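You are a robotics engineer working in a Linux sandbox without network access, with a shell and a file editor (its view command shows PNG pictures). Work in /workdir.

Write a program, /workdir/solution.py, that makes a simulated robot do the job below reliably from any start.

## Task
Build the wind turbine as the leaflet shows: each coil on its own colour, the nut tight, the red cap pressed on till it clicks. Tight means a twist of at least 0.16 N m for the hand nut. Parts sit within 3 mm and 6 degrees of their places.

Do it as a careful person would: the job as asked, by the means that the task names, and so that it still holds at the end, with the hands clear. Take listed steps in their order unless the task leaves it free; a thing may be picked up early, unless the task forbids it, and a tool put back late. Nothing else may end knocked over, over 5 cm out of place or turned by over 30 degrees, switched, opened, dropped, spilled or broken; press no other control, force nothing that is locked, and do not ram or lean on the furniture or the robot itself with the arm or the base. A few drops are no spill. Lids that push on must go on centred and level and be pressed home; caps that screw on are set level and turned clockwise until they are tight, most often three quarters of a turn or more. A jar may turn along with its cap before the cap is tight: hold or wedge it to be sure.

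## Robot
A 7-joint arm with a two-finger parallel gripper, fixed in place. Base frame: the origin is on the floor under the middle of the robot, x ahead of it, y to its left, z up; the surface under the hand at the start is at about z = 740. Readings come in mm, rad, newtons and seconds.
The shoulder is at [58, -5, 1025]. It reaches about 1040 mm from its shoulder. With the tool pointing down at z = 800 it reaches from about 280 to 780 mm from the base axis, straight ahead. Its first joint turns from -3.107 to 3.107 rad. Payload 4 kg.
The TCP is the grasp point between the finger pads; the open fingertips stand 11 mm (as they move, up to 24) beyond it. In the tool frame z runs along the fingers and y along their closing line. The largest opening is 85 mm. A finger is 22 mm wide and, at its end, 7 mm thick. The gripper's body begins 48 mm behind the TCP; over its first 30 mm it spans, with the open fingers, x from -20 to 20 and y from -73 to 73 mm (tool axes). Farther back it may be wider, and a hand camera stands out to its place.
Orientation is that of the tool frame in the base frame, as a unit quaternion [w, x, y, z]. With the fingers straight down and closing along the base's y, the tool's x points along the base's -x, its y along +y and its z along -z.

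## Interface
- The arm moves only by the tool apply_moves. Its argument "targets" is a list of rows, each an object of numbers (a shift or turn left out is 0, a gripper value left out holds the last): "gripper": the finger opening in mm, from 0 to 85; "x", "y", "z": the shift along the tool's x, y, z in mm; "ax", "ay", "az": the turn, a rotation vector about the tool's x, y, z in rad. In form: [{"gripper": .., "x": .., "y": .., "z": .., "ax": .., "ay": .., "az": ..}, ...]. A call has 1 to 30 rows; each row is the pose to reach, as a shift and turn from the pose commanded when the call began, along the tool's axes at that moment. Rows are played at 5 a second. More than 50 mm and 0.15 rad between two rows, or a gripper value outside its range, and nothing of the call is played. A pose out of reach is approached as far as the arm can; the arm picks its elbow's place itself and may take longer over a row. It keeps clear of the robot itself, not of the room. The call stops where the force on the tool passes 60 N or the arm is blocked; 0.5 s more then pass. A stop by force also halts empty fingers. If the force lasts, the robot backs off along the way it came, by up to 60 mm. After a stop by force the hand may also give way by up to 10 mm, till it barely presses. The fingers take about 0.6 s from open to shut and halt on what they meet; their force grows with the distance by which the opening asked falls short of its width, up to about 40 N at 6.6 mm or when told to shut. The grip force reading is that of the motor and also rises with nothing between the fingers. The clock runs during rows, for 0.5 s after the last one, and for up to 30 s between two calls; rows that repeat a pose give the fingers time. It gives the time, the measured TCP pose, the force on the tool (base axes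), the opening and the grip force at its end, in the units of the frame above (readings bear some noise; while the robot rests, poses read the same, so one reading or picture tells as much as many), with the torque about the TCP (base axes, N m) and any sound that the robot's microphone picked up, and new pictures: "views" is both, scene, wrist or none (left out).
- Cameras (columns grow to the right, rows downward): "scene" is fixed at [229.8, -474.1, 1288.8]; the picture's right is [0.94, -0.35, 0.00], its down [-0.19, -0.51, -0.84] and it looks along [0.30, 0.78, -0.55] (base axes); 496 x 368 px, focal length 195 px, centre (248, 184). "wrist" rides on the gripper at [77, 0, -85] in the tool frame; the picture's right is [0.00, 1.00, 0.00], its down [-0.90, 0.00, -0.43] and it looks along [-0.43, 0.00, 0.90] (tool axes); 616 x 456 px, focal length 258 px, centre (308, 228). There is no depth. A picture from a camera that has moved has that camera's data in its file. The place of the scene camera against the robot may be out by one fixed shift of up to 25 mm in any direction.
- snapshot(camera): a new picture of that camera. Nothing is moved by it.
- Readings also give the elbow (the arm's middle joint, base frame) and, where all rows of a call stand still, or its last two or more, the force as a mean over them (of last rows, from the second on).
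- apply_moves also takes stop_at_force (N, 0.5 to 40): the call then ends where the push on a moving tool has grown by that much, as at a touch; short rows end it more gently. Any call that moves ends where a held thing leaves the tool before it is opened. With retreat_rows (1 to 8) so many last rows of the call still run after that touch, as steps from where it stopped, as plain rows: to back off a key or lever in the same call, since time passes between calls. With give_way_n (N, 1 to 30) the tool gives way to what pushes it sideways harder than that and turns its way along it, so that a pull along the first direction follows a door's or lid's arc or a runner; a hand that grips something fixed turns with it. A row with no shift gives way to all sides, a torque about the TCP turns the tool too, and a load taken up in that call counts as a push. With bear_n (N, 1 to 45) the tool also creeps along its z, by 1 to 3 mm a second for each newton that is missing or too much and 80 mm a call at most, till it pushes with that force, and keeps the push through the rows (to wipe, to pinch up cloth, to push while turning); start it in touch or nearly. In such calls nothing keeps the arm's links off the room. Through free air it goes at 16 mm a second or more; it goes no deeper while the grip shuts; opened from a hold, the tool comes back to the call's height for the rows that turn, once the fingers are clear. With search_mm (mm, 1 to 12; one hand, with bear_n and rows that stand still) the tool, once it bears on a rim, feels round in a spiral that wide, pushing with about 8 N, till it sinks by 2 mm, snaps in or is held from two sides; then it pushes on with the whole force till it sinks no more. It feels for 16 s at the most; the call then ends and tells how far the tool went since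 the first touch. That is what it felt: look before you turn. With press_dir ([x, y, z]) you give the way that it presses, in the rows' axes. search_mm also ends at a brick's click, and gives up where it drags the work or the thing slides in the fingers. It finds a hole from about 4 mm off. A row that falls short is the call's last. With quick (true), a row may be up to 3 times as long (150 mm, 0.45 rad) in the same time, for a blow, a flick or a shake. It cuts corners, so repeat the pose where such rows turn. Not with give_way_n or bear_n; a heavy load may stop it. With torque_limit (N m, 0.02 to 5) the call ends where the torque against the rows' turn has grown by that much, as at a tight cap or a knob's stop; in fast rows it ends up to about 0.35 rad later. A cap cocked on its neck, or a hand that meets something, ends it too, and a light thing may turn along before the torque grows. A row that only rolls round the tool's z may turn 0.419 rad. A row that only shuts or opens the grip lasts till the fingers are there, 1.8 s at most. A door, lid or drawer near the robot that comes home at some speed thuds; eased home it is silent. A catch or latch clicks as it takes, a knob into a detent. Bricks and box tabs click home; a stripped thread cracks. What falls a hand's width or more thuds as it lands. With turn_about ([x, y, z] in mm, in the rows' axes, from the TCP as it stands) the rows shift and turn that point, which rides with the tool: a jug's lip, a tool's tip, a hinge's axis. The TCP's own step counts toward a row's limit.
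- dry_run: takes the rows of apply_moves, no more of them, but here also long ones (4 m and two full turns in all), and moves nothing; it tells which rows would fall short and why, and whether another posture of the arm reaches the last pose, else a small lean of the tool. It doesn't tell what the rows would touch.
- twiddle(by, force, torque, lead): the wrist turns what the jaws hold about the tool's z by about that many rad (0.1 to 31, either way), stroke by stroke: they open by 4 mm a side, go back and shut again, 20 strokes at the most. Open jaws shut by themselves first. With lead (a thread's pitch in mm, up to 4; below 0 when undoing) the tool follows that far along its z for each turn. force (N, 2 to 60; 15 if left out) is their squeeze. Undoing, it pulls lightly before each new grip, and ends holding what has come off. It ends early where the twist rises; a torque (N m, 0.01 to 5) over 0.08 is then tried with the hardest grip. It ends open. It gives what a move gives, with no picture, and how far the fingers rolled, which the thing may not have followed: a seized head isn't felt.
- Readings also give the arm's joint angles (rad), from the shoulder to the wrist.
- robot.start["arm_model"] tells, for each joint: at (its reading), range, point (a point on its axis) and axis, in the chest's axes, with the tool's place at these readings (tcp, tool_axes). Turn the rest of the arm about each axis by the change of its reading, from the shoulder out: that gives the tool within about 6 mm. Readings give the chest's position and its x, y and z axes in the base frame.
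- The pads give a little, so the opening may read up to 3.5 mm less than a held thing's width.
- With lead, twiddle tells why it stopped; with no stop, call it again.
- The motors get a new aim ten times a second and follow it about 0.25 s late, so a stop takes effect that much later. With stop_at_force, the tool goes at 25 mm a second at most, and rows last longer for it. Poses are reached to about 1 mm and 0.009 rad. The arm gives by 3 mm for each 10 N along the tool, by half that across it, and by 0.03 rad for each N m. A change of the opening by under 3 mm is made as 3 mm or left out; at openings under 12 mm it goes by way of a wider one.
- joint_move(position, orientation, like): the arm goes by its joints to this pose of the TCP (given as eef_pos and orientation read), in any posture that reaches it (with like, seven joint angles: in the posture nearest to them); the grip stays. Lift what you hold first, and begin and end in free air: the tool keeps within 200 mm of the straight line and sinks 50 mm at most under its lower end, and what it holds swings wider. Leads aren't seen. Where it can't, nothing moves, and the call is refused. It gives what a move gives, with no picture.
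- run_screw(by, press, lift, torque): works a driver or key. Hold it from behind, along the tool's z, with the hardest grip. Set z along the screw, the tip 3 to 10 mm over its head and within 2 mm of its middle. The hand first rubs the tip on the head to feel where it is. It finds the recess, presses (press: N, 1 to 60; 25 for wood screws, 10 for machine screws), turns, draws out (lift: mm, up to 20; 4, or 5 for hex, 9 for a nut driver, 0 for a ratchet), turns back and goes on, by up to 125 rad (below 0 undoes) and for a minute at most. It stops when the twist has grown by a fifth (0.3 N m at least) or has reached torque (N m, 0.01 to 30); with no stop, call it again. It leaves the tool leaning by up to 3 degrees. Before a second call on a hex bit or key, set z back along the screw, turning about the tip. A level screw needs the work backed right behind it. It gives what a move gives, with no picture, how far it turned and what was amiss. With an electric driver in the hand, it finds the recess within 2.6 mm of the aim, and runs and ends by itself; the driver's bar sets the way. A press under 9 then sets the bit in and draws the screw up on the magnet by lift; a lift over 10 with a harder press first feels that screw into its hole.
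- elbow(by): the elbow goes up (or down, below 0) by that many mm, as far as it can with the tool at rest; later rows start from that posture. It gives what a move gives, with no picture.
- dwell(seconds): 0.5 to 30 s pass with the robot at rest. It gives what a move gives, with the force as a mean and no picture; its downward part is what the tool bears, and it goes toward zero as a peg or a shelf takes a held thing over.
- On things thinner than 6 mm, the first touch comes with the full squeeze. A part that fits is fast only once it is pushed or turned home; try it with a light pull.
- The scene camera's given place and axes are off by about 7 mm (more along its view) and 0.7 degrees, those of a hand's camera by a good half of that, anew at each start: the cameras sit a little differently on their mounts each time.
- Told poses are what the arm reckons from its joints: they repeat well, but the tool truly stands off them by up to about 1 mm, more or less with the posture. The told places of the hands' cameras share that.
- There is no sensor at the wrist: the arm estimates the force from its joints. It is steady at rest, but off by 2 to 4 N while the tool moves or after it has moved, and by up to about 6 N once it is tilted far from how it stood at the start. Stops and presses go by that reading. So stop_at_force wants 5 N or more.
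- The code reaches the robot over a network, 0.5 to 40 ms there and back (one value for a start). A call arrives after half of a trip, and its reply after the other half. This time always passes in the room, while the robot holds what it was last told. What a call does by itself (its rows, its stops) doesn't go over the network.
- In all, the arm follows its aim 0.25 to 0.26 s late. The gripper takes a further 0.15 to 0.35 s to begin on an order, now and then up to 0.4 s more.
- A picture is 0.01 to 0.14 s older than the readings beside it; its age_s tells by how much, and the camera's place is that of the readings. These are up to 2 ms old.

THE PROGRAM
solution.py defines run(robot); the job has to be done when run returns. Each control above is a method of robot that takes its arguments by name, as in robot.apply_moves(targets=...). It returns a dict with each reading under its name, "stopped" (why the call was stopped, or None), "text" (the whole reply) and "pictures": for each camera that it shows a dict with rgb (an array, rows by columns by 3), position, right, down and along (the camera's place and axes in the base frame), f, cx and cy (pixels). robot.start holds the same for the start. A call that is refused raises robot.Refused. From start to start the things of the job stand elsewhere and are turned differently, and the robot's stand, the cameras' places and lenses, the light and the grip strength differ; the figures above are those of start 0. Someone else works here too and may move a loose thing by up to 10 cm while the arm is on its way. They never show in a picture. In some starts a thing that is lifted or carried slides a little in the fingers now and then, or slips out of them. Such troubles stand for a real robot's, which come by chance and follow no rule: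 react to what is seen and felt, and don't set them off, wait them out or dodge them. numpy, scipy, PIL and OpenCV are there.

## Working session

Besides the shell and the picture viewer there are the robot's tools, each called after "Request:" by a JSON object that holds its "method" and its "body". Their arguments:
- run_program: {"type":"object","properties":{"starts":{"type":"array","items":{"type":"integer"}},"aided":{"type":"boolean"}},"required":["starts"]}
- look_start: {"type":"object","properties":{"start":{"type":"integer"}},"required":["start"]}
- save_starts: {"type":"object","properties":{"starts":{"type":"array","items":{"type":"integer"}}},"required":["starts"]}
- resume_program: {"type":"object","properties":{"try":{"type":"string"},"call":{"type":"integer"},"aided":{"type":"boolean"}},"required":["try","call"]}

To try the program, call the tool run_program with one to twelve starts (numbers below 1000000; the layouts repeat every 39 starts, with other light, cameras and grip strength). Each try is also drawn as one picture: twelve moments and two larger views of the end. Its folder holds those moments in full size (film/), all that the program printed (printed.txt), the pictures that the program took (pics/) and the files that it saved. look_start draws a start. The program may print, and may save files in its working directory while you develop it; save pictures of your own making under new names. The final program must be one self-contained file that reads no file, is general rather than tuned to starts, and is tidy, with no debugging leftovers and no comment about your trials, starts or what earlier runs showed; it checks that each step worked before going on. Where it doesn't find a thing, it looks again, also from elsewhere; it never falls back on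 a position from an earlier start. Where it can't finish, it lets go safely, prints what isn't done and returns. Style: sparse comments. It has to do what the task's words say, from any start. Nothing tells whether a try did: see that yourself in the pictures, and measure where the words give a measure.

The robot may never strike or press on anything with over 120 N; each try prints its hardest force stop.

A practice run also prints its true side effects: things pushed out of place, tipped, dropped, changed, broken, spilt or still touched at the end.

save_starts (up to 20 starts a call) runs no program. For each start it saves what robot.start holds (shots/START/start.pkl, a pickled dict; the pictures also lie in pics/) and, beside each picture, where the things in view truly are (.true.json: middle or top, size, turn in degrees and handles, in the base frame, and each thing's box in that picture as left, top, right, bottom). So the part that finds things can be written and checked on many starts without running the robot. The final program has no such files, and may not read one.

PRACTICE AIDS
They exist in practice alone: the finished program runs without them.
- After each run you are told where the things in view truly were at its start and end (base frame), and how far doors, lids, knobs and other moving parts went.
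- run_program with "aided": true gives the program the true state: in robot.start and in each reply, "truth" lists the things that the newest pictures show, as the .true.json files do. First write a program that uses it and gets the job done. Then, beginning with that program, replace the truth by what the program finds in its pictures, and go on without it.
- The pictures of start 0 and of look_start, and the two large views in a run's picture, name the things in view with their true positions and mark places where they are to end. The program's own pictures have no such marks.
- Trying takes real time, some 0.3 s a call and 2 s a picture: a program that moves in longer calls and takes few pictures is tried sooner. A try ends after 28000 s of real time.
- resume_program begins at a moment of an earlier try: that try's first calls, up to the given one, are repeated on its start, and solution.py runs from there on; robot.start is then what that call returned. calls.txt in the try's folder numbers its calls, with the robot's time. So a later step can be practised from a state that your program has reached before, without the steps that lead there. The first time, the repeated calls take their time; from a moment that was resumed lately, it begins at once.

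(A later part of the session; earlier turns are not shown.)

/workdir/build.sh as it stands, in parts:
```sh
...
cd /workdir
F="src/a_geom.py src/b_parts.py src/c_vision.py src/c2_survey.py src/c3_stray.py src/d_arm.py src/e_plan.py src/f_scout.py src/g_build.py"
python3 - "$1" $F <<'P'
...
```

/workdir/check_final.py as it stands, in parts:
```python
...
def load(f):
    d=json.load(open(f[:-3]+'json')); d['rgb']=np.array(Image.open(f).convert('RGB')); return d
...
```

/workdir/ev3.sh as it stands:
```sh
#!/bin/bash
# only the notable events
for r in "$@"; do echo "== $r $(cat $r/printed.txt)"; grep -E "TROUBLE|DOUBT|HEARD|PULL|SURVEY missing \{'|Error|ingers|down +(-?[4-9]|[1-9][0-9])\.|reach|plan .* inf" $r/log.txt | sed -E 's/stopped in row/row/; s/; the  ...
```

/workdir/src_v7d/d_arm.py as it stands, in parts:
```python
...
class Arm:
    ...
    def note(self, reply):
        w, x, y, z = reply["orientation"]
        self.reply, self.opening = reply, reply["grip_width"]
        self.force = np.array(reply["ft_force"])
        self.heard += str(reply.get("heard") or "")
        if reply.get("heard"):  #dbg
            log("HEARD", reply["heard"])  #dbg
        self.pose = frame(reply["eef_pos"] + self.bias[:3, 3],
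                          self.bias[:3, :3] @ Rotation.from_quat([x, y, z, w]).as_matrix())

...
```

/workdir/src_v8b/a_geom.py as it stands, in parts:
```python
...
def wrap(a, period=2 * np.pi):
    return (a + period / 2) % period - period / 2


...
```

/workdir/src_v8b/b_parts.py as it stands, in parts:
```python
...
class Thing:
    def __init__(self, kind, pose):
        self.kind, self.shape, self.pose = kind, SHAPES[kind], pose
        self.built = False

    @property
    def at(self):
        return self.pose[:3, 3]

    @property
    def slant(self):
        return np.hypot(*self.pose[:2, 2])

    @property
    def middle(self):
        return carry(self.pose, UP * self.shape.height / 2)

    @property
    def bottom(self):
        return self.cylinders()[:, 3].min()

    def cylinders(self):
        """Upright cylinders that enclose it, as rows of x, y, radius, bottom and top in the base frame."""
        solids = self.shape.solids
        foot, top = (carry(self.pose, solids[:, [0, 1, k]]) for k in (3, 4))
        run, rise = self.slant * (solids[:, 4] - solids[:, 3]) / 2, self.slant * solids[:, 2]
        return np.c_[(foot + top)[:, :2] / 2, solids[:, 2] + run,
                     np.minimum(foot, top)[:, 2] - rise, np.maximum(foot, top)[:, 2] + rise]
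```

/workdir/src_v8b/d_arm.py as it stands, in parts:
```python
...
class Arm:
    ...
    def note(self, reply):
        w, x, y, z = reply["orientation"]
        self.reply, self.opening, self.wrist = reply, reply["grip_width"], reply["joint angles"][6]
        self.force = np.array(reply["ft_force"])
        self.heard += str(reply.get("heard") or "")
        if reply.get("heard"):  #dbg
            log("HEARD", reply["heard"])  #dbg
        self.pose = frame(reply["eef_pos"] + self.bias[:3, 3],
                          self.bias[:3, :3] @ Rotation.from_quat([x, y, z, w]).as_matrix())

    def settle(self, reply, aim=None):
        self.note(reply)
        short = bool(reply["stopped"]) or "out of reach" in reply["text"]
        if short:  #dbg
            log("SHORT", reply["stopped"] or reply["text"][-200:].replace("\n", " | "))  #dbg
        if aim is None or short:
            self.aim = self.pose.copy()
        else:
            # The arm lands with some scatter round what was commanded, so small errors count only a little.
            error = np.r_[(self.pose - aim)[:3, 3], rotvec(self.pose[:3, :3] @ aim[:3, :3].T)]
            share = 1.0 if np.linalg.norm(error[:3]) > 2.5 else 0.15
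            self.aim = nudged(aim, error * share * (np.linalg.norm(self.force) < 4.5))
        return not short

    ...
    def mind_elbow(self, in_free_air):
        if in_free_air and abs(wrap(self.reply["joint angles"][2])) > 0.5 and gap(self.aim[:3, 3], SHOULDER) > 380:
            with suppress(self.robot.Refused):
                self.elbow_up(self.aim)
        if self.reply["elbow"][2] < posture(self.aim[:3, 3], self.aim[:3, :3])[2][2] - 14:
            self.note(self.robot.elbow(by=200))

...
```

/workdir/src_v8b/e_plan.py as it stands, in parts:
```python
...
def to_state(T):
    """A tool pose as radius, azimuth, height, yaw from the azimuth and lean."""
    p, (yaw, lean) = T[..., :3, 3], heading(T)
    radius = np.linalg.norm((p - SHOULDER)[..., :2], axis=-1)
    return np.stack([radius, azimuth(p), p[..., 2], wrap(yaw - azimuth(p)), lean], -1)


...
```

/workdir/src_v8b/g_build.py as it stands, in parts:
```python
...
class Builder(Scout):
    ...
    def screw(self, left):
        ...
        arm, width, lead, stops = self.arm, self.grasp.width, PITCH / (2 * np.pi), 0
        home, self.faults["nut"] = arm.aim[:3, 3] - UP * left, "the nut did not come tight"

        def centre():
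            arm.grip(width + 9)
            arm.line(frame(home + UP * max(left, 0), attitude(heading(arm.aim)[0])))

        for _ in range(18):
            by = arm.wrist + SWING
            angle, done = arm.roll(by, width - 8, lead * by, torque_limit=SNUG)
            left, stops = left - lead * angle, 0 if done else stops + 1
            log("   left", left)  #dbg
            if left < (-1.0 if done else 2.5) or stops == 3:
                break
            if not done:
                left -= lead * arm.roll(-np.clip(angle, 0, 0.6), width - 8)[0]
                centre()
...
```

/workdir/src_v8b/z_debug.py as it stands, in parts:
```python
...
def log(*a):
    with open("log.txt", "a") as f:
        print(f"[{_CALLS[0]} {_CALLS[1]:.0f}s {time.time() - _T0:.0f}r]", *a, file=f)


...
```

Request:
{"method": "run_program", "body": {"starts": [1029,1030,1031,1032,1033,1034,1035,1036,1037,1038,1039,1041], "aided": true}}

```text
start 1029: the program ran to its end; ended at 1062 s after 465 calls; force stops 0; side effects: none; picture: runs/050_start1029/film.png
truly, at the start (base frame, mm): turbine base middle [597.0, 200.0, 864.0], turned -90.0 degrees; red coil middle [400.0, 513.0, 748.0], turned -9.0 degrees; yellow coil middle [387.0, 284.0, 748.0], turned -86.0 degrees; blue coil middle [436.0, 211.0, 748.0], turned -145.0 degrees; red coil middle [369.0, 365.0, 748.0], turned -85.0 degrees; yellow coil middle [444.0, 149.0, 748.0], turned 176.0 degrees; blue coil middle [435.0, 345.0, 748.0], turned -93.0 degrees; ball bearing middle [443.0, 275.0, 746.0], turned -174.0 degrees; magnet disc middle [605.0, 410.0, 753.0], turned -73.0 degrees; wind scoop middle [376.0, 180.0, 775.0], turned -90.0 degrees; wind scoop middle [366.0, 7.0, 775.0],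 turned 175.0 degrees; wind scoop middle [428.0, -276.0, 775.0], turned -27.0 degrees; wind scoop middle [444.0, 75.0, 775.0], turned -95.0 degrees; wind scoop middle [455.0, -22.0, 775.0], turned -93.0 degrees; wind scoop middle [374.0, -189.0, 775.0], turned 168.0 degrees; pegged disc middle [628.0, -47.0, 751.0], turned -43.0 degrees
truly, at the end (base frame, mm): turbine base middle [597.0, 200.0, 864.0], turned -90.0 degrees; magnet disc middle [590.0, 200.0, 793.0], turned -90.0 degrees; wind scoop middle [580.0, 250.0, 888.0], turned 89.0 degrees; wind scoop middle [542.0, 215.0, 823.0], turned 150.0 degrees; wind scoop middle [553.0, 167.0, 888.0], turned -150.0 degrees; pegged disc middle [591.0, 200.0, 859.0], turned 29.0 degrees; cover disc middle [590.0, 200.0, 924.0], turned 149.0 degrees; ball bearing middle [590.0, 200.0, 942.0], turned -57.0 degrees; brass collar middle [590.0, 200.0, 954.0], turned 176.0 degrees; hand nut middle [590.0, 200.0, 968.0], turned 159.0 degrees; rain cap middle [590.0, 200.0, 988.0], turned -88.0 degrees
The turbine is built.

start 1030: the program ran to its end; ended at 1028 s after 457 calls; force stops 0; side effects: none; picture: runs/050_start1030/film.png
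truly, at the start (base frame, mm): turbine base middle [547.0, 150.0, 864.0], turned -90.0 degrees; red coil middle [428.0, 505.0, 748.0], turned -149.0 degrees; yellow coil middle [370.0, 293.0, 748.0], turned 94.0 degrees; blue coil middle [349.0, 89.0, 748.0], turned -133.0 degrees; red coil middle [415.0, 137.0, 748.0], turned 107.0 degrees; yellow coil middle [288.0, 82.0, 748.0], turned 176.0 degrees; blue coil middle [384.0, 352.0, 748.0], turned -104.0 degrees; ball bearing middle [306.0, 275.0, 746.0], turned -102.0 degrees; magnet disc middle [581.0, 396.0, 753.0], turned -75.0 degrees; wind scoop middle [339.0, 8.0, 775.0], turned 158.0 degrees; wind scoop middle [315.0, -77.0, 775.0], turned -89.0 degrees; wind scoop middle [351.0, -160.0, 775.0], turned -89.0 degrees; wind scoop middle [420.0, 10.0, 775.0], turned -96.0 degrees; wind scoop middle [432.0, -133.0, 775.0], turned -81.0 degrees; wind scoop middle [366.0, -301.0, 775.0], turned 178.0 degrees; pegged disc middle [600.0, -102.0, 751.0], turned -48.0 degrees
truly, at the end (base frame, mm): turbine base middle [556.0, 86.0, 864.0], turned -92.0 degrees; ball bearing middle [549.0, 87.0, 942.0], turned -33.0 degrees; magnet disc middle [549.0, 87.0, 793.0], turned -92.0 degrees; wind scoop middle [597.0, 72.0, 888.0], turned -31.0 degrees; wind scoop middle [512.0, 54.0, 888.0], turned -151.0 degrees; wind scoop middle [559.0, 37.0, 823.0], turned -91.0 degrees; pegged disc middle [549.0, 87.0, 859.0], turned 149.0 degrees; cover disc middle [549.0, 87.0, 924.0], turned 148.0 degrees; hand nut middle [549.0, 86.0, 968.0], turned 175.0 degrees; rain cap middle [549.0, 86.0, 988.0], turned 70.0 degrees
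The turbine is built.

start 1031: the program ran to its end; ended at 871 s after 419 calls; force stops 0; side effects: none; picture: runs/050_start1031/film.png
truly, at the start (base frame, mm): turbine base middle [647.0, 0.0, 864.0], turned -90.0 degrees; red coil middle [403.0, 341.0, 748.0], turned -18.0 degrees; yellow coil middle [495.0, 40.0, 748.0], turned -62.0 degrees; blue coil middle [513.0, 207.0, 748.0], turned -2.0 degrees; red coil middle [513.0, 104.0, 748.0], turned -27.0 degrees; yellow coil middle [411.0, -53.0, 748.0], turned -109.0 degrees; blue coil middle [440.0, 231.0, 748.0], turned -98.0 degrees; ball bearing middle [517.0, -64.0, 746.0], turned 172.0 degrees; magnet disc middle [663.0, 236.0, 753.0], turned -80.0 degrees; wind scoop middle [477.0, -137.0, 775.0], turned -97.0 degrees; wind scoop middle [412.0, -219.0, 775.0], turned -105.0 degrees; wind scoop middle [462.0, -433.0, 775.0], turned 14.0 degrees; wind scoop middle [433.0, -314.0, 775.0], turned 31.0 degrees; wind scoop middle [508.0, -245.0, 775.0], turned -96.0 degrees; wind scoop middle [533.0, -348.0, 775.0], turned -83.0 degrees; pegged disc middle [707.0, -233.0, 751.0], turned -36.0 degrees
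truly, at the end (base frame, mm): turbine base middle [647.0, 0.0, 864.0], turned -90.0 degrees; magnet disc middle [640.0, 0.0, 793.0], turned -90.0 degrees; wind scoop middle [689.0, -15.0, 888.0], turned -30.0 degrees; wind scoop middle [593.0, 15.0, 823.0], turned 150.0 degrees; wind scoop middle [651.0, -49.0, 823.0], turned -90.0 degrees; wind scoop middle [604.0, -34.0, 888.0], turned -150.0 degrees; pegged disc middle [640.0, 1.0, 859.0], turned 150.0 degrees; cover disc middle [640.0, 1.0, 924.0], turned -90.0 degrees; ball bearing middle [640.0, 0.0, 942.0], turned 111.0 degrees; hand nut middle [640.0, 0.0, 968.0], turned 153.0 degrees; rain cap middle [640.0, 0.0, 988.0], turned 38.0 degrees
The turbine is built.

start 1032: the program ran to its end; ended at 1208 s after 581 calls; force stops 0; side effects: none; picture: runs/050_start1032/film.png
truly, at the start (base frame, mm): turbine base middle [589.0, -17.0, 864.0], turned -89.0 degrees; red coil middle [434.0, 207.0, 748.0], turned 167.0 degrees; yellow coil middle [425.0, 139.0, 748.0], turned -41.0 degrees; blue coil middle [298.0, 36.0, 748.0], turned 137.0 degrees; red coil middle [348.0, 178.0, 748.0], turned -173.0 degrees; yellow coil middle [406.0, -38.0, 748.0], turned 146.0 degrees; blue coil middle [424.0, 297.0, 748.0], turned 70.0 degrees; ball bearing middle [331.0, 349.0, 746.0], turned -63.0 degrees; magnet disc middle [571.0, 240.0, 753.0], turned -89.0 degrees; wind scoop middle [348.0, -116.0, 775.0], turned -94.0 degrees; wind scoop middle [339.0, -257.0, 775.0], turned -73.0 degrees; wind scoop middle [533.0, -489.0, 775.0], turned 8.0 degrees; wind scoop middle [412.0, -129.0, 775.0], turned -90.0 degrees; wind scoop middle [408.0, -298.0, 775.0], turned -91.0 degrees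; wind scoop middle [429.0, -434.0, 775.0], turned -98.0 degrees; pegged disc middle [540.0, -248.0, 751.0], turned -180.0 degrees
truly, at the end (base frame, mm): turbine base middle [589.0, -17.0, 864.0], turned -89.0 degrees; ball bearing middle [582.0, -18.0, 942.0], turned 37.0 degrees; magnet disc middle [582.0, -17.0, 793.0], turned -90.0 degrees; wind scoop middle [571.0, 31.0, 888.0], turned 90.0 degrees; wind scoop middle [545.0, -52.0, 888.0], turned -150.0 degrees; wind scoop middle [534.0, -2.0, 823.0], turned 150.0 degrees; pegged disc middle [582.0, -18.0, 859.0], turned 30.0 degrees; cover disc middle [582.0, -18.0, 924.0], turned 151.0 degrees; hand nut middle [582.0, -17.0, 968.0], turned -20.0 degrees; rain cap middle [582.0, -17.0, 988.0], turned -88.0 degrees
The turbine is built.

start 1033: the program ran to its end; ended at 936 s after 463 calls; force stops 0; side effects: none; picture: runs/050_start1033/film.png
truly, at the start (base frame, mm): turbine base middle [647.0, 100.0, 864.0], turned -90.0 degrees; red coil middle [422.0, 344.0, 748.0], turned -159.0 degrees; yellow coil middle [509.0, 239.0, 748.0], turned 11.0 degrees; blue coil middle [431.0, 172.0, 748.0], turned -11.0 degrees; red coil middle [506.0, 182.0, 748.0], turned -179.0 degrees; yellow coil middle [420.0, 115.0, 748.0], turned -81.0 degrees; blue coil middle [409.0, 560.0, 748.0], turned 91.0 degrees; ball bearing middle [474.0, 438.0, 746.0], turned 78.0 degrees; magnet disc middle [654.0, 313.0, 753.0], turned -76.0 degrees; wind scoop middle [394.0, -17.0, 775.0], turned 92.0 degrees; wind scoop middle [443.0, -129.0, 775.0], turned 26.0 degrees; wind scoop middle [482.0, -213.0, 775.0], turned -106.0 degrees; wind scoop middle [461.0, -28.0, 775.0], turned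 63.0 degrees; wind scoop middle [624.0, -375.0, 775.0], turned -35.0 degrees; wind scoop middle [548.0, -361.0, 775.0], turned -95.0 degrees; pegged disc middle [656.0, -130.0, 751.0], turned -61.0 degrees
truly, at the end (base frame, mm): turbine base middle [647.0, 100.0, 864.0], turned -90.0 degrees; magnet disc middle [640.0, 100.0, 793.0], turned -90.0 degrees; wind scoop middle [603.0, 67.0, 888.0], turned -151.0 degrees; wind scoop middle [651.0, 51.0, 823.0], turned -90.0 degrees; wind scoop middle [592.0, 116.0, 823.0], turned 151.0 degrees; wind scoop middle [689.0, 85.0, 888.0], turned -31.0 degrees; pegged disc middle [640.0, 100.0, 859.0], turned 149.0 degrees; cover disc middle [641.0, 100.0, 924.0], turned 149.0 degrees
The turbine is built.

start 1034: the program ran to its end; ended at 960 s after 458 calls; force stops 0; side effects: none; picture: runs/050_start1034/film.png
truly, at the start (base frame, mm): turbine base middle [583.0, 54.0, 864.0], turned -90.0 degrees; red coil middle [368.0, 146.0, 748.0], turned 144.0 degrees; yellow coil middle [453.0, 237.0, 748.0], turned 86.0 degrees; blue coil middle [369.0, 81.0, 748.0], turned -153.0 degrees; red coil middle [374.0, 364.0, 748.0], turned -128.0 degrees; yellow coil middle [374.0, -1.0, 748.0], turned 146.0 degrees; blue coil middle [447.0, 321.0, 748.0], turned 47.0 degrees; ball bearing middle [453.0, 162.0, 746.0], turned 147.0 degrees; magnet disc middle [600.0, 265.0, 753.0], turned -78.0 degrees; wind scoop middle [443.0, -70.0, 775.0], turned -94.0 degrees; wind scoop middle [363.0, -154.0, 775.0], turned -101.0 degrees; wind scoop middle [376.0, -306.0, 775.0], turned -134.0 degrees; wind scoop middle [529.0, -375.0, 775.0], turned -34.0 degrees; wind scoop middle [450.0,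 -160.0, 775.0], turned -84.0 degrees; wind scoop middle [625.0, -416.0, 775.0], turned 32.0 degrees; pegged disc middle [610.0, -160.0, 751.0], turned -50.0 degrees
truly, at the end (base frame, mm): turbine base middle [583.0, 54.0, 864.0], turned -90.0 degrees; ball bearing middle [577.0, 54.0, 942.0], turned -163.0 degrees; magnet disc middle [577.0, 53.0, 793.0], turned -89.0 degrees; wind scoop middle [541.0, 18.0, 888.0], turned -149.0 degrees; wind scoop middle [589.0, 5.0, 823.0], turned -89.0 degrees; wind scoop middle [529.0, 67.0, 823.0], turned 152.0 degrees; pegged disc middle [577.0, 54.0, 859.0], turned 151.0 degrees; cover disc middle [577.0, 54.0, 924.0], turned 31.0 degrees; hand nut middle [576.0, 54.0, 968.0], turned 55.0 degrees; rain cap middle [576.0, 54.0, 988.0], turned -51.0 degrees
The turbine is built.

start 1035: the program ran to its end; ended at 1099 s after 534 calls; force stops 0; side effects: none; picture: runs/050_start1035/film.png
truly, at the start (base frame, mm): turbine base middle [643.0, 153.0, 864.0], turned -89.0 degrees; red coil middle [515.0, 581.0, 748.0], turned -22.0 degrees; yellow coil middle [450.0, 252.0, 748.0], turned -91.0 degrees; blue coil middle [500.0, 182.0, 748.0], turned -171.0 degrees; red coil middle [531.0, 292.0, 748.0], turned -106.0 degrees; yellow coil middle [431.0, 114.0, 748.0], turned 65.0 degrees; blue coil middle [469.0, 356.0, 748.0], turned -107.0 degrees; ball bearing middle [394.0, 355.0, 746.0], turned 72.0 degrees; magnet disc middle [674.0, 382.0, 753.0], turned -76.0 degrees; wind scoop middle [419.0, 1.0, 775.0], turned 166.0 degrees; wind scoop middle [434.0, -83.0, 775.0], turned -87.0 degrees; wind scoop middle [465.0, -175.0, 775.0], turned 9.0 degrees; wind scoop middle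 [507.0, 18.0, 775.0], turned -82.0 degrees; wind scoop middle [496.0, -85.0, 775.0], turned -91.0 degrees; wind scoop middle [632.0, -321.0, 775.0], turned -13.0 degrees; pegged disc middle [660.0, -60.0, 751.0], turned -50.0 degrees
truly, at the end (base frame, mm): turbine base middle [686.0, 142.0, 864.0], turned -96.0 degrees; magnet disc middle [678.0, 142.0, 793.0], turned -96.0 degrees; wind scoop middle [639.0, 112.0, 888.0], turned -155.0 degrees; wind scoop middle [672.0, 193.0, 888.0], turned 84.0 degrees; wind scoop middle [632.0, 162.0, 823.0], turned 144.0 degrees; pegged disc middle [678.0, 143.0, 859.0], turned -95.0 degrees; cover disc middle [679.0, 142.0, 924.0], turned 145.0 degrees
The turbine is built.

start 1036: the program ran to its end; ended at 872 s after 423 calls; force stops 0; side effects: none; picture: runs/050_start1036/film.png
truly, at the start (base frame, mm): turbine base middle [647.0, 50.0, 864.0], turned -90.0 degrees; red coil middle [442.0, 264.0, 748.0], turned 159.0 degrees; yellow coil middle [506.0, 13.0, 748.0], turned -102.0 degrees; blue coil middle [423.0, 199.0, 748.0], turned -59.0 degrees; red coil middle [422.0, 378.0, 748.0], turned 20.0 degrees; yellow coil middle [416.0, 55.0, 748.0], turned -85.0 degrees; blue coil middle [534.0, 291.0, 748.0], turned 83.0 degrees; ball bearing middle [490.0, 360.0, 746.0], turned 1.0 degrees; magnet disc middle [684.0, 258.0, 753.0], turned -74.0 degrees; wind scoop middle [430.0, -86.0, 775.0], turned -117.0 degrees; wind scoop middle [511.0, -129.0, 775.0], turned -95.0 degrees; wind scoop middle [455.0, -425.0, 775.0], turned -116.0 degrees; wind scoop middle [516.0, -262.0, 775.0], turned -44.0 degrees; wind scoop middle [538.0, -402.0, 775.0], turned 147.0 degrees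; wind scoop middle [661.0, -405.0, 775.0], turned 25.0 degrees; pegged disc middle [677.0, -156.0, 751.0], turned 110.0 degrees
truly, at the end (base frame, mm): turbine base middle [647.0, 50.0, 864.0], turned -90.0 degrees; magnet disc middle [640.0, 50.0, 793.0], turned -90.0 degrees; wind scoop middle [602.0, 17.0, 888.0], turned -150.0 degrees; wind scoop middle [651.0, 2.0, 823.0], turned -91.0 degrees; pegged disc middle [640.0, 51.0, 859.0], turned 149.0 degrees; cover disc middle [640.0, 50.0, 924.0], turned 149.0 degrees; hand nut middle [640.0, 50.0, 968.0], turned 120.0 degrees; rain cap middle [640.0, 50.0, 988.0], turned 9.0 degrees
The turbine is built.

start 1037: the program ran to its end; ended at 942 s after 444 calls; force stops 0; side effects: none; picture: runs/050_start1037/film.png
truly, at the start (base frame, mm): turbine base middle [587.0, 26.0, 864.0], turned -88.0 degrees; red coil middle [411.0, 122.0, 748.0], turned -136.0 degrees; yellow coil middle [453.0, -4.0, 748.0], turned -180.0 degrees; blue coil middle [408.0, 53.0, 748.0], turned 16.0 degrees; red coil middle [379.0, 337.0, 748.0], turned -21.0 degrees; yellow coil middle [389.0, 198.0, 748.0], turned -65.0 degrees; blue coil middle [459.0, 291.0, 748.0], turned 109.0 degrees; ball bearing middle [375.0, 412.0, 746.0], turned 165.0 degrees; magnet disc middle [642.0, 247.0, 753.0], turned -77.0 degrees; wind scoop middle [375.0, -44.0, 775.0], turned -84.0 degrees; wind scoop middle [394.0, -235.0, 775.0], turned -111.0 degrees; wind scoop middle [480.0, -394.0, 775.0], turned 12.0 degrees; wind scoop middle [624.0, -384.0, 775.0], turned -32.0 degrees; wind scoop middle [459.0, -197.0, 775.0], turned -93.0 degrees; wind scoop middle [390.0, -375.0, 775.0], turned 6.0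 degrees; pegged disc middle [602.0, -210.0, 751.0], turned 13.0 degrees
truly, at the end (base frame, mm): turbine base middle [587.0, 26.0, 864.0], turned -88.0 degrees; magnet disc middle [581.0, 27.0, 793.0], turned -88.0 degrees; wind scoop middle [568.0, 75.0, 888.0], turned 92.0 degrees; wind scoop middle [546.0, -9.0, 888.0], turned -148.0 degrees; wind scoop middle [617.0, 62.0, 823.0], turned 32.0 degrees; wind scoop middle [532.0, 40.0, 823.0], turned 152.0 degrees; pegged disc middle [581.0, 27.0, 859.0], turned 32.0 degrees; cover disc middle [580.0, 27.0, 924.0], turned 152.0 degrees; hand nut middle [580.0, 26.0, 968.0], turned -171.0 degrees; rain cap middle [580.0, 26.0, 988.0], turned -57.0 degrees
The turbine is built.

start 1038: the program ran to its end; ended at 1017 s after 475 calls; force stops 0; side effects: none; picture: runs/050_start1038/film.png
truly, at the start (base frame, mm): turbine base middle [697.0, 100.0, 864.0], turned -90.0 degrees; red coil middle [569.0, 382.0, 748.0], turned -9.0 degrees; yellow coil middle [600.0, 227.0, 748.0], turned 22.0 degrees; blue coil middle [503.0, 183.0, 748.0], turned 70.0 degrees; red coil middle [474.0, 308.0, 748.0], turned -107.0 degrees; yellow coil middle [501.0, 121.0, 748.0], turned 167.0 degrees; blue coil middle [538.0, 252.0, 748.0], turned -101.0 degrees; ball bearing middle [516.0, 441.0, 746.0], turned -62.0 degrees; magnet disc middle [744.0, 310.0, 753.0], turned -84.0 degrees; wind scoop middle [446.0, 20.0, 775.0], turned 148.0 degrees; wind scoop middle [460.0, -102.0, 775.0], turned -95.0 degrees; wind scoop middle [546.0, -331.0, 775.0], turned 113.0 degrees; wind scoop middle [523.0, -55.0, 775.0], turned -95.0 degrees; wind scoop middle [554.0, -200.0, 775.0], turned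 -74.0 degrees; wind scoop middle [666.0, -306.0, 775.0], turned -32.0 degrees; pegged disc middle [719.0, -122.0, 751.0], turned -28.0 degrees
truly, at the end (base frame, mm): turbine base middle [697.0, 100.0, 864.0], turned -90.0 degrees; magnet disc middle [690.0, 99.0, 793.0], turned 29.0 degrees; wind scoop middle [652.0, 67.0, 888.0], turned -151.0 degrees; wind scoop middle [642.0, 115.0, 823.0], turned 149.0 degrees; wind scoop middle [700.0, 50.0, 823.0], turned -91.0 degrees; pegged disc middle [690.0, 100.0, 859.0], turned 29.0 degrees; cover disc middle [689.0, 99.0, 924.0], turned 28.0 degrees
The turbine is built.

start 1039: the program ran to its end; ended at 1108 s after 524 calls; force stops 0; side effects: none; picture: runs/050_start1039/film.png
truly, at the start (base frame, mm): turbine base middle [547.0, 100.0, 864.0], turned -90.0 degrees; red coil middle [325.0, 349.0, 748.0], turned -126.0 degrees; yellow coil middle [430.0, 338.0, 748.0], turned -72.0 degrees; blue coil middle [350.0, 139.0, 748.0], turned -89.0 degrees; red coil middle [358.0, 256.0, 748.0], turned -77.0 degrees; yellow coil middle [345.0, 53.0, 748.0], turned 88.0 degrees; blue coil middle [284.0, 211.0, 748.0], turned 44.0 degrees; ball bearing middle [295.0, 114.0, 746.0], turned -163.0 degrees; magnet disc middle [585.0, 322.0, 753.0], turned -72.0 degrees; wind scoop middle [340.0, -38.0, 775.0], turned 117.0 degrees; wind scoop middle [314.0, -154.0, 775.0], turned -101.0 degrees; wind scoop middle [352.0, -232.0, 775.0], turned -3.0 degrees; wind scoop middle [408.0, -16.0, 775.0], turned -88.0 degrees; wind scoop middle [741.0, -200.0, 775.0], turned 83.0 degrees; wind scoop middle [390.0, -344.0, 775.0], turned -157.0 degrees; pegged disc middle [560.0, -110.0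, 751.0], turned -50.0 degrees
truly, at the end (base frame, mm): turbine base middle [547.0, 100.0, 864.0], turned -90.0 degrees; ball bearing middle [540.0, 100.0, 942.0], turned -105.0 degrees; magnet disc middle [540.0, 99.0, 793.0], turned -91.0 degrees; wind scoop middle [503.0, 67.0, 888.0], turned -151.0 degrees; wind scoop middle [493.0, 115.0, 823.0], turned 149.0 degrees; wind scoop middle [551.0, 50.0, 823.0], turned -91.0 degrees; pegged disc middle [540.0, 101.0, 859.0], turned 149.0 degrees; cover disc middle [540.0, 100.0, 924.0], turned 29.0 degrees; hand nut middle [540.0, 100.0, 968.0], turned -31.0 degrees; rain cap middle [540.0, 100.0, 988.0], turned 160.0 degrees
The turbine is built.

start 1041: the program ran to its end; ended at 891 s after 436 calls; force stops 0; side effects: none; picture: runs/050_start1041/film.png
truly, at the start (base frame, mm): turbine base middle [685.0, -20.0, 864.0], turned -90.0 degrees; red coil middle [526.0, 98.0, 748.0], turned -60.0 degrees; yellow coil middle [503.0, -1.0, 748.0], turned -89.0 degrees; blue coil middle [454.0, 62.0, 748.0], turned -138.0 degrees; red coil middle [455.0, 125.0, 748.0], turned 165.0 degrees; yellow coil middle [448.0, -18.0, 748.0], turned -85.0 degrees; blue coil middle [533.0, 258.0, 748.0], turned -128.0 degrees; ball bearing middle [440.0, 253.0, 746.0], turned 27.0 degrees; magnet disc middle [679.0, 208.0, 753.0], turned -74.0 degrees; wind scoop middle [436.0, -117.0, 775.0], turned -12.0 degrees; wind scoop middle [385.0, -354.0, 775.0], turned 75.0 degrees; wind scoop middle [460.0, -369.0, 775.0], turned 121.0 degrees; wind scoop middle [551.0, -159.0, 775.0], turned -87.0 degrees; wind scoop middle [478.0, -182.0, 775.0], turned 173.0 degrees; wind scoop middle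 [558.0, -443.0, 775.0], turned 77.0 degrees; pegged disc middle [675.0, -282.0, 751.0], turned -86.0 degrees
truly, at the end (base frame, mm): turbine base middle [685.0, -20.0, 864.0], turned -90.0 degrees; ball bearing middle [678.0, -21.0, 942.0], turned -54.0 degrees; magnet disc middle [678.0, -21.0, 793.0], turned -91.0 degrees; wind scoop middle [727.0, -35.0, 888.0], turned -30.0 degrees; wind scoop middle [689.0, -70.0, 823.0], turned -91.0 degrees; wind scoop middle [642.0, -54.0, 888.0], turned -150.0 degrees; wind scoop middle [631.0, -5.0, 823.0], turned 150.0 degrees; pegged disc middle [679.0, -21.0, 859.0], turned -90.0 degrees; cover disc middle [679.0, -20.0, 924.0], turned -90.0 degrees; hand nut middle [678.0, -20.0, 968.0], turned 99.0 degrees; rain cap middle [678.0, -20.0, 988.0], turned -142.0 degrees
The turbine is built.
```

```bash
cd /workdir; ./ev3.sh runs/050* | sed 's/The turbine is built.//' | cut -c1-400; cat ends.py | head -40
```

```text
== runs/050_start1029 
[331] !the bush did not come up  [392]    down 8.6 [409] ingers rolled: 3.997 [412] ingers rolled: 3.997 [415] ingers rolled: 3.997 [418] ingers rolled: 3.997 [421] ingers rolled: 3.997 [424] ingers rolled: 3.997 [427] ingers rolled: 3.997 [430] ingers rolled: 3.997 [433] ingers rolled: 3.997 [436] ingers rolled: 0.192 tight [459] HEARD snap 
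== runs/050_start1030 
[24] !the base has been moved  [380]    down 8.86 [410] ingers rolled: 3.997 [413] ingers rolled: 3.997 [416] ingers rolled: 3.997 [419] ingers rolled: 3.997 [422] ingers rolled: 3.997 [425] ingers rolled: 3.997 [428] ingers rolled: 0.541 tight [451] HEARD snap 
== runs/050_start1031 
[342] plan nut 0 inf None [370]    down 8.85 [397] ingers rolled: 0.035 tight [414] HEARD snap 
== runs/050_start1032 
[79] HEARD thud [79] !the blue coil did not come up  [122] !the blue coil did not come up  [242] !row 4: the held thing left the tool [481] plan nut 0 inf None [510]    down 8.72 [552] ingers rolled: 0.035 tight [575] HEARD snap 
== runs/050_start1033 
[357] plan nut 0 inf None [385]    down 25.86 [393]    down 8.81 [426] ingers rolled: 3.997 [429] ingers rolled: 2.496 tight [444]    down 9.31 [457] HEARD snap 
== runs/050_start1034 
[321] !the bearing did not come up  [397]    down 8.66 [427] ingers rolled: 0.192 tight [442]    down 9.94 [452] HEARD snap 
== runs/050_start1035 
[22] !the pictures of the base do not agree  [59] PULL [-24.37  -5.59  -0.  ] [257] plan pegged disc 0 inf None [286] HEARD thud [286] !row 4: the held thing left the tool [464]    down 7.84 [488] ingers rolled: 3.351 tight [491] plan cap 0 inf None [528] HEARD snap 
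== runs/050_start1036 
[351]    down 8.26 [384] ingers rolled: 0.035 tight [387] plan cap 0 inf None [418] HEARD snap 
== runs/050_start1037 
[138] DOUBT bearing  [138] !something has been moved  [387]    down 8.79 [414] ingers rolled: 0.017 tight [437] HEARD snap 
== runs/050_start1038 
[42] DOUBT yellow coil  [42] !something has been moved  [387] plan nut 0 inf None [418]    down 8.62 [445] ingers rolled: 0.017 tight [469] HEARD snap 
== runs/050_start1039 
[63] !the yellow coil did not come up  [96] DOUBT scoop  [96] !something has been moved  [263]    down 6.25 [450]    down 9.03 [494] ingers rolled: 0.175 tight [517] HEARD snap 
== runs/050_start1041 
[350]    down 26.58 [355]    down 8.59 [388] ingers rolled: 0.017 tight [391] plan cap 0 inf None [429] HEARD snap 
# the end of each try, side by side, cut round the turbine
import sys,glob,json
from PIL import Image,ImageDraw
import numpy as np
ims=[]
for r in sys.argv[1:]:
    f=sorted(glob.glob(r+'/pics/*wrist.png'),key=lambda f:int(f.split('/')[-1].split('_')[0]))[-1]
    im=Image.open(f).convert('RGB').resize((308,228)); ImageDraw.Draw(im).text((3,3),r.split('/')[1],fill=(0,255,0)); ims.append(np.array(im))
while len(ims)%4: ims.append(ims[0]*0)
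Image.fromarray(np.vstack([np.hstack(ims[i:i+4]) for i in range(0,len(ims),4)])).save('v/a.png')
```

```bash
cd /workdir && for r in 1029 1030; do grep -E "  roll|left" runs/050_start$r/log.txt | grep -v "SHORT\|TROUBLE" | sed -E 's/ [0-9]+s [0-9]+r\]/]/' | cut -c1-150 | head -17; done; OMP_NUM_THREADS=1 python3 - <<'P'
import glob,pickle
for r in sorted(glob.glob('runs/050*')+glob.glob('runs/048*')+glob.glob('runs/046*')):
    got={}
    for f in sorted(glob.glob(r+'/view*.pkl'))[-3:]:
        for t in pickle.load(open(f,'rb'))['truth'] or []:
            if t['name'] in('hand nut','rain cap'): got[t['name']]=t['foot_top_z'][0]
    print(r[5:],list(got.values()),end='; ')
P
```

```text
[394]    roll 0.7 True 0.45 [590.77 201.7  993.26] [4.1 3.1 0.1] [-0.09, 0.08, 0.14] 30.4 [ 0.76  0.75  0.87  1.12 -0.55  1.49 -2.45]
[394]    left 8.628815605984181
[395]    roll -5.16 True -4.32 [590.77 201.5  993.86] [-1.   0.9 -0.1] [-0.37, -0.05, 0.32] 40.3 [-0.09  0.9  -1.15  1.06  0.8   1.59  1.87]
[397]    roll 4.97 False 0.97 [590.37 202.   993.26] [-0.4  1.5  1.2] [-0.21, -0.01, 0.01] 30.8 [ 0.4   0.65  0.08  1.09 -0.06  1.39  1.3 ]
[397]    left 8.435044462769799
[398]    roll -0.6 True -0.39 [589.97 201.8  993.46] [-1.3  0.6  0.4] [-0.11, -0.27, 0.12] 30.8 [ 0.15  0.7  -0.43  1.08  0.26  1.42  1.69]
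[401]    roll -1.02 True -0.7 [590.47 201.4  992.66] [-0.6  1.1  0.5] [-0.23, -0.16, 0.15] 39.6 [-0.09  0.91 -1.18  1.06  0.82  1.6   2.39]
[403]    roll 5.46 False 0.3 [590.27 201.3  993.16] [-0.8  1.1 -0.7] [-0.33, -0.11, 0.26] 31.1 [ 0.28  0.67 -0.17  1.08  0.1   1.4   2.46]
[403]    left 8.453745168583096
[404]    roll -0.3 True -0.2 [590.27 201.4  993.36] [-0.9  0.1  0.2] [-0.25, -0.13, 0.22] 31.1 [ 0.17  0.7  -0.41  1.08  0.26  1.42  2.66]
[407]    roll -0.05 True -0.05 [590.57 202.2  993.26] [-0.3  0.3 -0.3] [-0.28, -0.19, -0.07] 40.0 [ 0.16  0.7  -0.42  1.08  0.27  1.42  2.7 ]
[408]    roll 5.41 False 0.08 [590.67 201.5  993.36] [-0.4 -0.4 -0.5] [-0.12, -0.01, 0.04] 30.8 [ 0.18  0.69 -0.37  1.08  0.24  1.41  2.62]
[408]    left 8.476822635331422
[382]    roll 0.35 True 0.23 [549.55  86.6  993.52] [ 2.6 -2.2  0.7] [0.33, -0.08, 0.01] 31.3 [ 0.49  0.51  0.52  1.4  -0.26  1.29 -2.59]
[382]    left 8.802352786561476
[383]    roll -5.29 True -4.38 [548.75  87.   994.02] [-1.5  0.2 -0.2] [0.01, -0.16, 0.07] 39.7 [-0.46  0.91 -1.44  1.36  0.9   1.6   1.79]
[385]    roll 5.07 False 0.82 [549.15  86.4  992.82] [-2.2  0.2  0.5] [-0.18, -0.46, 0.04] 31.3 [ 0.31  0.49  0.22  1.39 -0.11  1.27  1.54]
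[385]    left 8.639616857250013
[386]    roll -0.6 True -0.39 [548.75  86.5  993.02] [-1.4  0.7  0.4] [-0.05, 0.1, -0.02] 31.3 [-0.01  0.51 -0.3   1.38  0.15  1.28  1.93]
[389]    roll -0.77 True -0.49 [549.45  86.4  993.22] [-0.5  0.5  1.8] [0.07, 0.01, 0.09] 40.0 [-0.33  0.65 -0.92  1.36  0.52  1.37  2.42]
[391]    roll 5.33 True 4.42 [549.45  85.9  992.42] [-1.2 -3.4  0.2] [-0.19, -0.1, 0.17] 30.7 [ 0.88  0.87  1.5   1.42 -0.87  1.62 -1.8 ]
[391]    left 7.837078056709131
[392]    roll -4.5 True -3.16 [549.65  86.3  992.12] [0.2 1.9 1.2] [-0.32, -0.01, 0.13] 40.3 [-0.45  0.85 -1.34  1.36  0.82  1.54  1.36]
[394]    roll 4.56 True 3.7 [549.55  86.2  991.62] [-4.2 -4.3  0.4] [0.01, -0.28, 0.06] 31.3 [ 0.88  0.88  1.52  1.42 -0.88  1.63 -1.84]
[394]    left 7.101981163303439
[395]    roll -4.55 True -3.14 [550.15  86.6  991.32] [-1.3 -0.8  0. ] [0.09, -0.24, 0.15] 40.0 [-0.46  0.9  -1.43  1.36  0.89  1.58  1.3 ]
[397]    roll 4.64 False 0.48 [548.95  86.2  991.72] [-2.4 -1.3  1.9] [0.32, -0.38, 0.08] 30.7 [ 0.3   0.49  0.21  1.4  -0.1   1.27  1.45]
[397]    left 7.006090310090571
[398]    roll -0.48 True -0.31 [548.85  86.3  991.82] [-1.7 -0.2  2. ] [0.07, -0.14, 0.07] 30.7 [ 0.05  0.5  -0.2   1.38  0.1   1.27  1.76]
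[401]    roll -0.94 True -0.58 [549.95  85.7  991.92] [-1.8  0.  -0.4] [0.14, -0.25, 0.1] 39.7 [-0.35  0.67 -0.97  1.37  0.55  1.38  2.35]
046_start199 []; 046_start201 []; 046_start242 []; 046_start281 []; 046_start500 []; 046_start611 []; 046_start722 []; 046_start777001 []; 048_start1014 []; 048_start1015 []; 048_start1016 []; 048_start1017 []; 048_start1019 []; 048_start1021 []; 048_start1023 []; 048_start1024 []; 048_start1025 []; 048_start1026 []; 048_start1027 []; 048_start1028 []; 050_start1029 []; 050_start1030 []; 050_start1031 []; 050_start1032 []; 050_start1033 []; 050_start1034 []; 050_start1035 []; 050_start1036 []; 050_start1037 []; 050_start1038 []; 050_start1039 []; 050_start1041 []; 
```

```bash
cd /workdir && python3 - <<'P'
import glob,re
for batch in ('033','034','036','041','046','048','050'):
    out=[]
    for r in sorted(glob.glob(f'runs/{batch}*/log.txt')):
        t=open(r).read()
        rolls=[(float(a),b=='True') for a,b in re.findall(r'roll (-?[\d.]+) (True|False)',t) if float(a)>0]
        out.append(f"{sum(not d for a,d in rolls[:-1])}/{len(rolls)}+{t.count('ingers rolled')}")
    print(batch,' '.join(out))
P
OMP_NUM_THREADS=1 python3 - <<'P'
import glob,pickle
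for r in sorted(glob.glob('/workdir/runs/050*'))[:2]:
    f=sorted(glob.glob(r+'/view*.pkl'))[-1]
    print({t['name'] for t in pickle.load(open(f,'rb'))['truth']})
P
```

```text
033 0/8+1 2/8+1 1/8+1 1/10+1 0/8+1 0/8+1 7/16+1 0/8+1
034 1/10+1 0/8+1 0/8+1 1/9+1 0/8+1 1/10+1 0/8+1 0/8+1
036 1/10+1 0/8+1 1/8+1 0/8+1 1/9+1 0/8+1 1/9+1 0/0+0
041 2/10+1 2/10+1 0/8+1 0/8+1 0/8+1 2/9+1 4/13+1 4/13+1
046 0/8+1 0/9+1 2/12+1 2/10+1 0/9+1 0/9+1 10/21+1 2/11+1
048 0/0+0 0/9+1 0/8+2 0/9+1 0/9+1 3/11+1 5/12+1 0/9+1 3/9+3 2/10+1 1/9+1 0/9+1
050 2/4+10 3/7+7 0/9+1 3/11+1 2/9+2 1/9+1 0/8+1 1/10+1 0/9+1 0/9+1 3/12+1 1/10+1
{'ball bearing', 'yellow coil', 'blue coil', 'turbine base', 'pegged disc', 'magnet disc', 'wind scoop', 'red coil'}
{'ball bearing', 'yellow coil', 'blue coil', 'turbine base', 'pegged disc', 'magnet disc', 'wind scoop', 'red coil'}
```

```bash
cd /workdir && grep -h "placed nut" runs/050*/log.txt runs/048*/log.txt | sed -E 's/.*\[[^,]*, [^,]*, ([^,]*),.*\] ([0-9.]+) .*/\1(\2)/' | tr '\n' ' '; echo; grep -h "placed cap" runs/050*/log.txt runs/048*/log.txt | sed -E 's/.*\[[^,]*, [^,]*, ([^,]*),.*\] ([0-9.]+) .*/\1(\2)/' | tr '\n' ' '; python3 - <<'P'
p='src/d_arm.py'; s=open(p).read()
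s=s.replace('''        self.reply, self.opening, self.wrist = reply, reply["grip_width"], reply["joint angles"][6]
''','''        self.reply, self.opening = reply, reply["grip_width"]
''')
s=s.replace('''    def settle(self, reply, aim=None):
''','''    @property
    def turn(self):
        """The tool's yaw from the azimuth; the last joint tells to which side it has passed a half turn."""
        wrist = self.reply["joint angles"][6]
        return wrist + wrap(to_state(self.pose)[3] - wrist)

    def settle(self, reply, aim=None):
''')
s=s.replace('self.wrist','self.turn')
open(p,'w').write(s)
p='src/g_build.py'; s=open(p).read()
s=s.replace('arm.wrist','arm.turn').replace('''width + 9)
            arm.mind_elbow(False)
''','''width + 9)
''')
open(p,'w').write(s)
P
echo; sed -n '/def screw/,/def press/p' src/g_build.py; ./build.sh
```

```text
0.26(0.84) 0.4(0.85) 0.31(0.87) 0.17(0.86) 0.05(0.84) 0.11(0.79) -0.15(0.97) 0.39(0.76) 0.52(0.77) 0.56(0.85) 0.24(0.89) 0.2(0.89) 0.53(0.84) 0.07(0.84) 0.09(0.8) 0.26(0.86) -0.15(0.98) 0.15(0.8) 0.5(0.92) 0.43(0.84) 0.22(0.88) 0.42(0.65) 0.54(0.81) 0.16(0.95) 0.3(0.82) 0.19(0.8) 0.14(0.84) 0.38(0.78) 0.35(0.63) -0.03(0.97) 0.41(0.89) 
-0.07(0.72) -0.13(0.89) 0.06(0.69) -0.1(0.57) -0.1(1.0) -0.09(0.68) -0.03(0.8) -0.04(1.0) 0.06(0.6) -0.11(1.0) -0.05(0.65) -0.13(0.85) -0.01(0.73) -0.08(0.61) -0.27(1.0) -0.21(0.68) -0.04(0.63) -0.11(1.0) -0.03(0.91) -0.09(0.68) -0.17(0.8) 0.04(0.56) -0.1(1.0) -0.11(0.73) -0.14(0.74) -0.08(0.69) 0.06(1.0) 0.09(0.56) 0.01(0.73) -0.16(0.83) 
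    def screw(self, left):
        """Runs the nut down in long strokes, then tightens it."""
        arm, width, lead, stops = self.arm, self.grasp.width, PITCH / (2 * np.pi), 0
        home, self.faults["nut"] = arm.aim[:3, 3] - UP * left, "the nut did not come tight"

        def centre():
            arm.grip(width + 9)
            arm.line(frame(home + UP * max(left, 0), attitude(heading(arm.aim)[0])))

        for _ in range(18):
            by = arm.turn + SWING
            angle, done = arm.roll(by, width - 8, lead * by, torque_limit=SNUG)
            left, stops = left - lead * angle, 0 if done else stops + 1
            log("   left", left)  #dbg
            if left < (-1.0 if done else 2.5) or stops == 3:
                break
            if not done:
                left -= lead * arm.roll(-np.clip(angle, 0, 0.6), width - 8)[0]
                centre()
            arm.roll(arm.turn - SWING, width + 9)
        checkpoint(self, "run down")  #dbg
        for _ in range(16):
            arm.settle(arm.robot.twiddle(by=4, lead=PITCH, torque=TIGHT, force=20))
            log(arm.reply["text"].split("chest axes")[1][55:].replace("\n", " | "), arm.reply["wrist_torque"], arm.pose[:3, 3])  #dbg
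            if "rose to the torque" in (arm.reply["stopped"] or ""):
                del self.faults["nut"]
                return
            left -= lead * 4
            centre()

    def press(self):
2143 lines
```

```bash
cd /workdir && rm -rf src_v8c && cp -r src src_v8c
```

```text
(no output)
```

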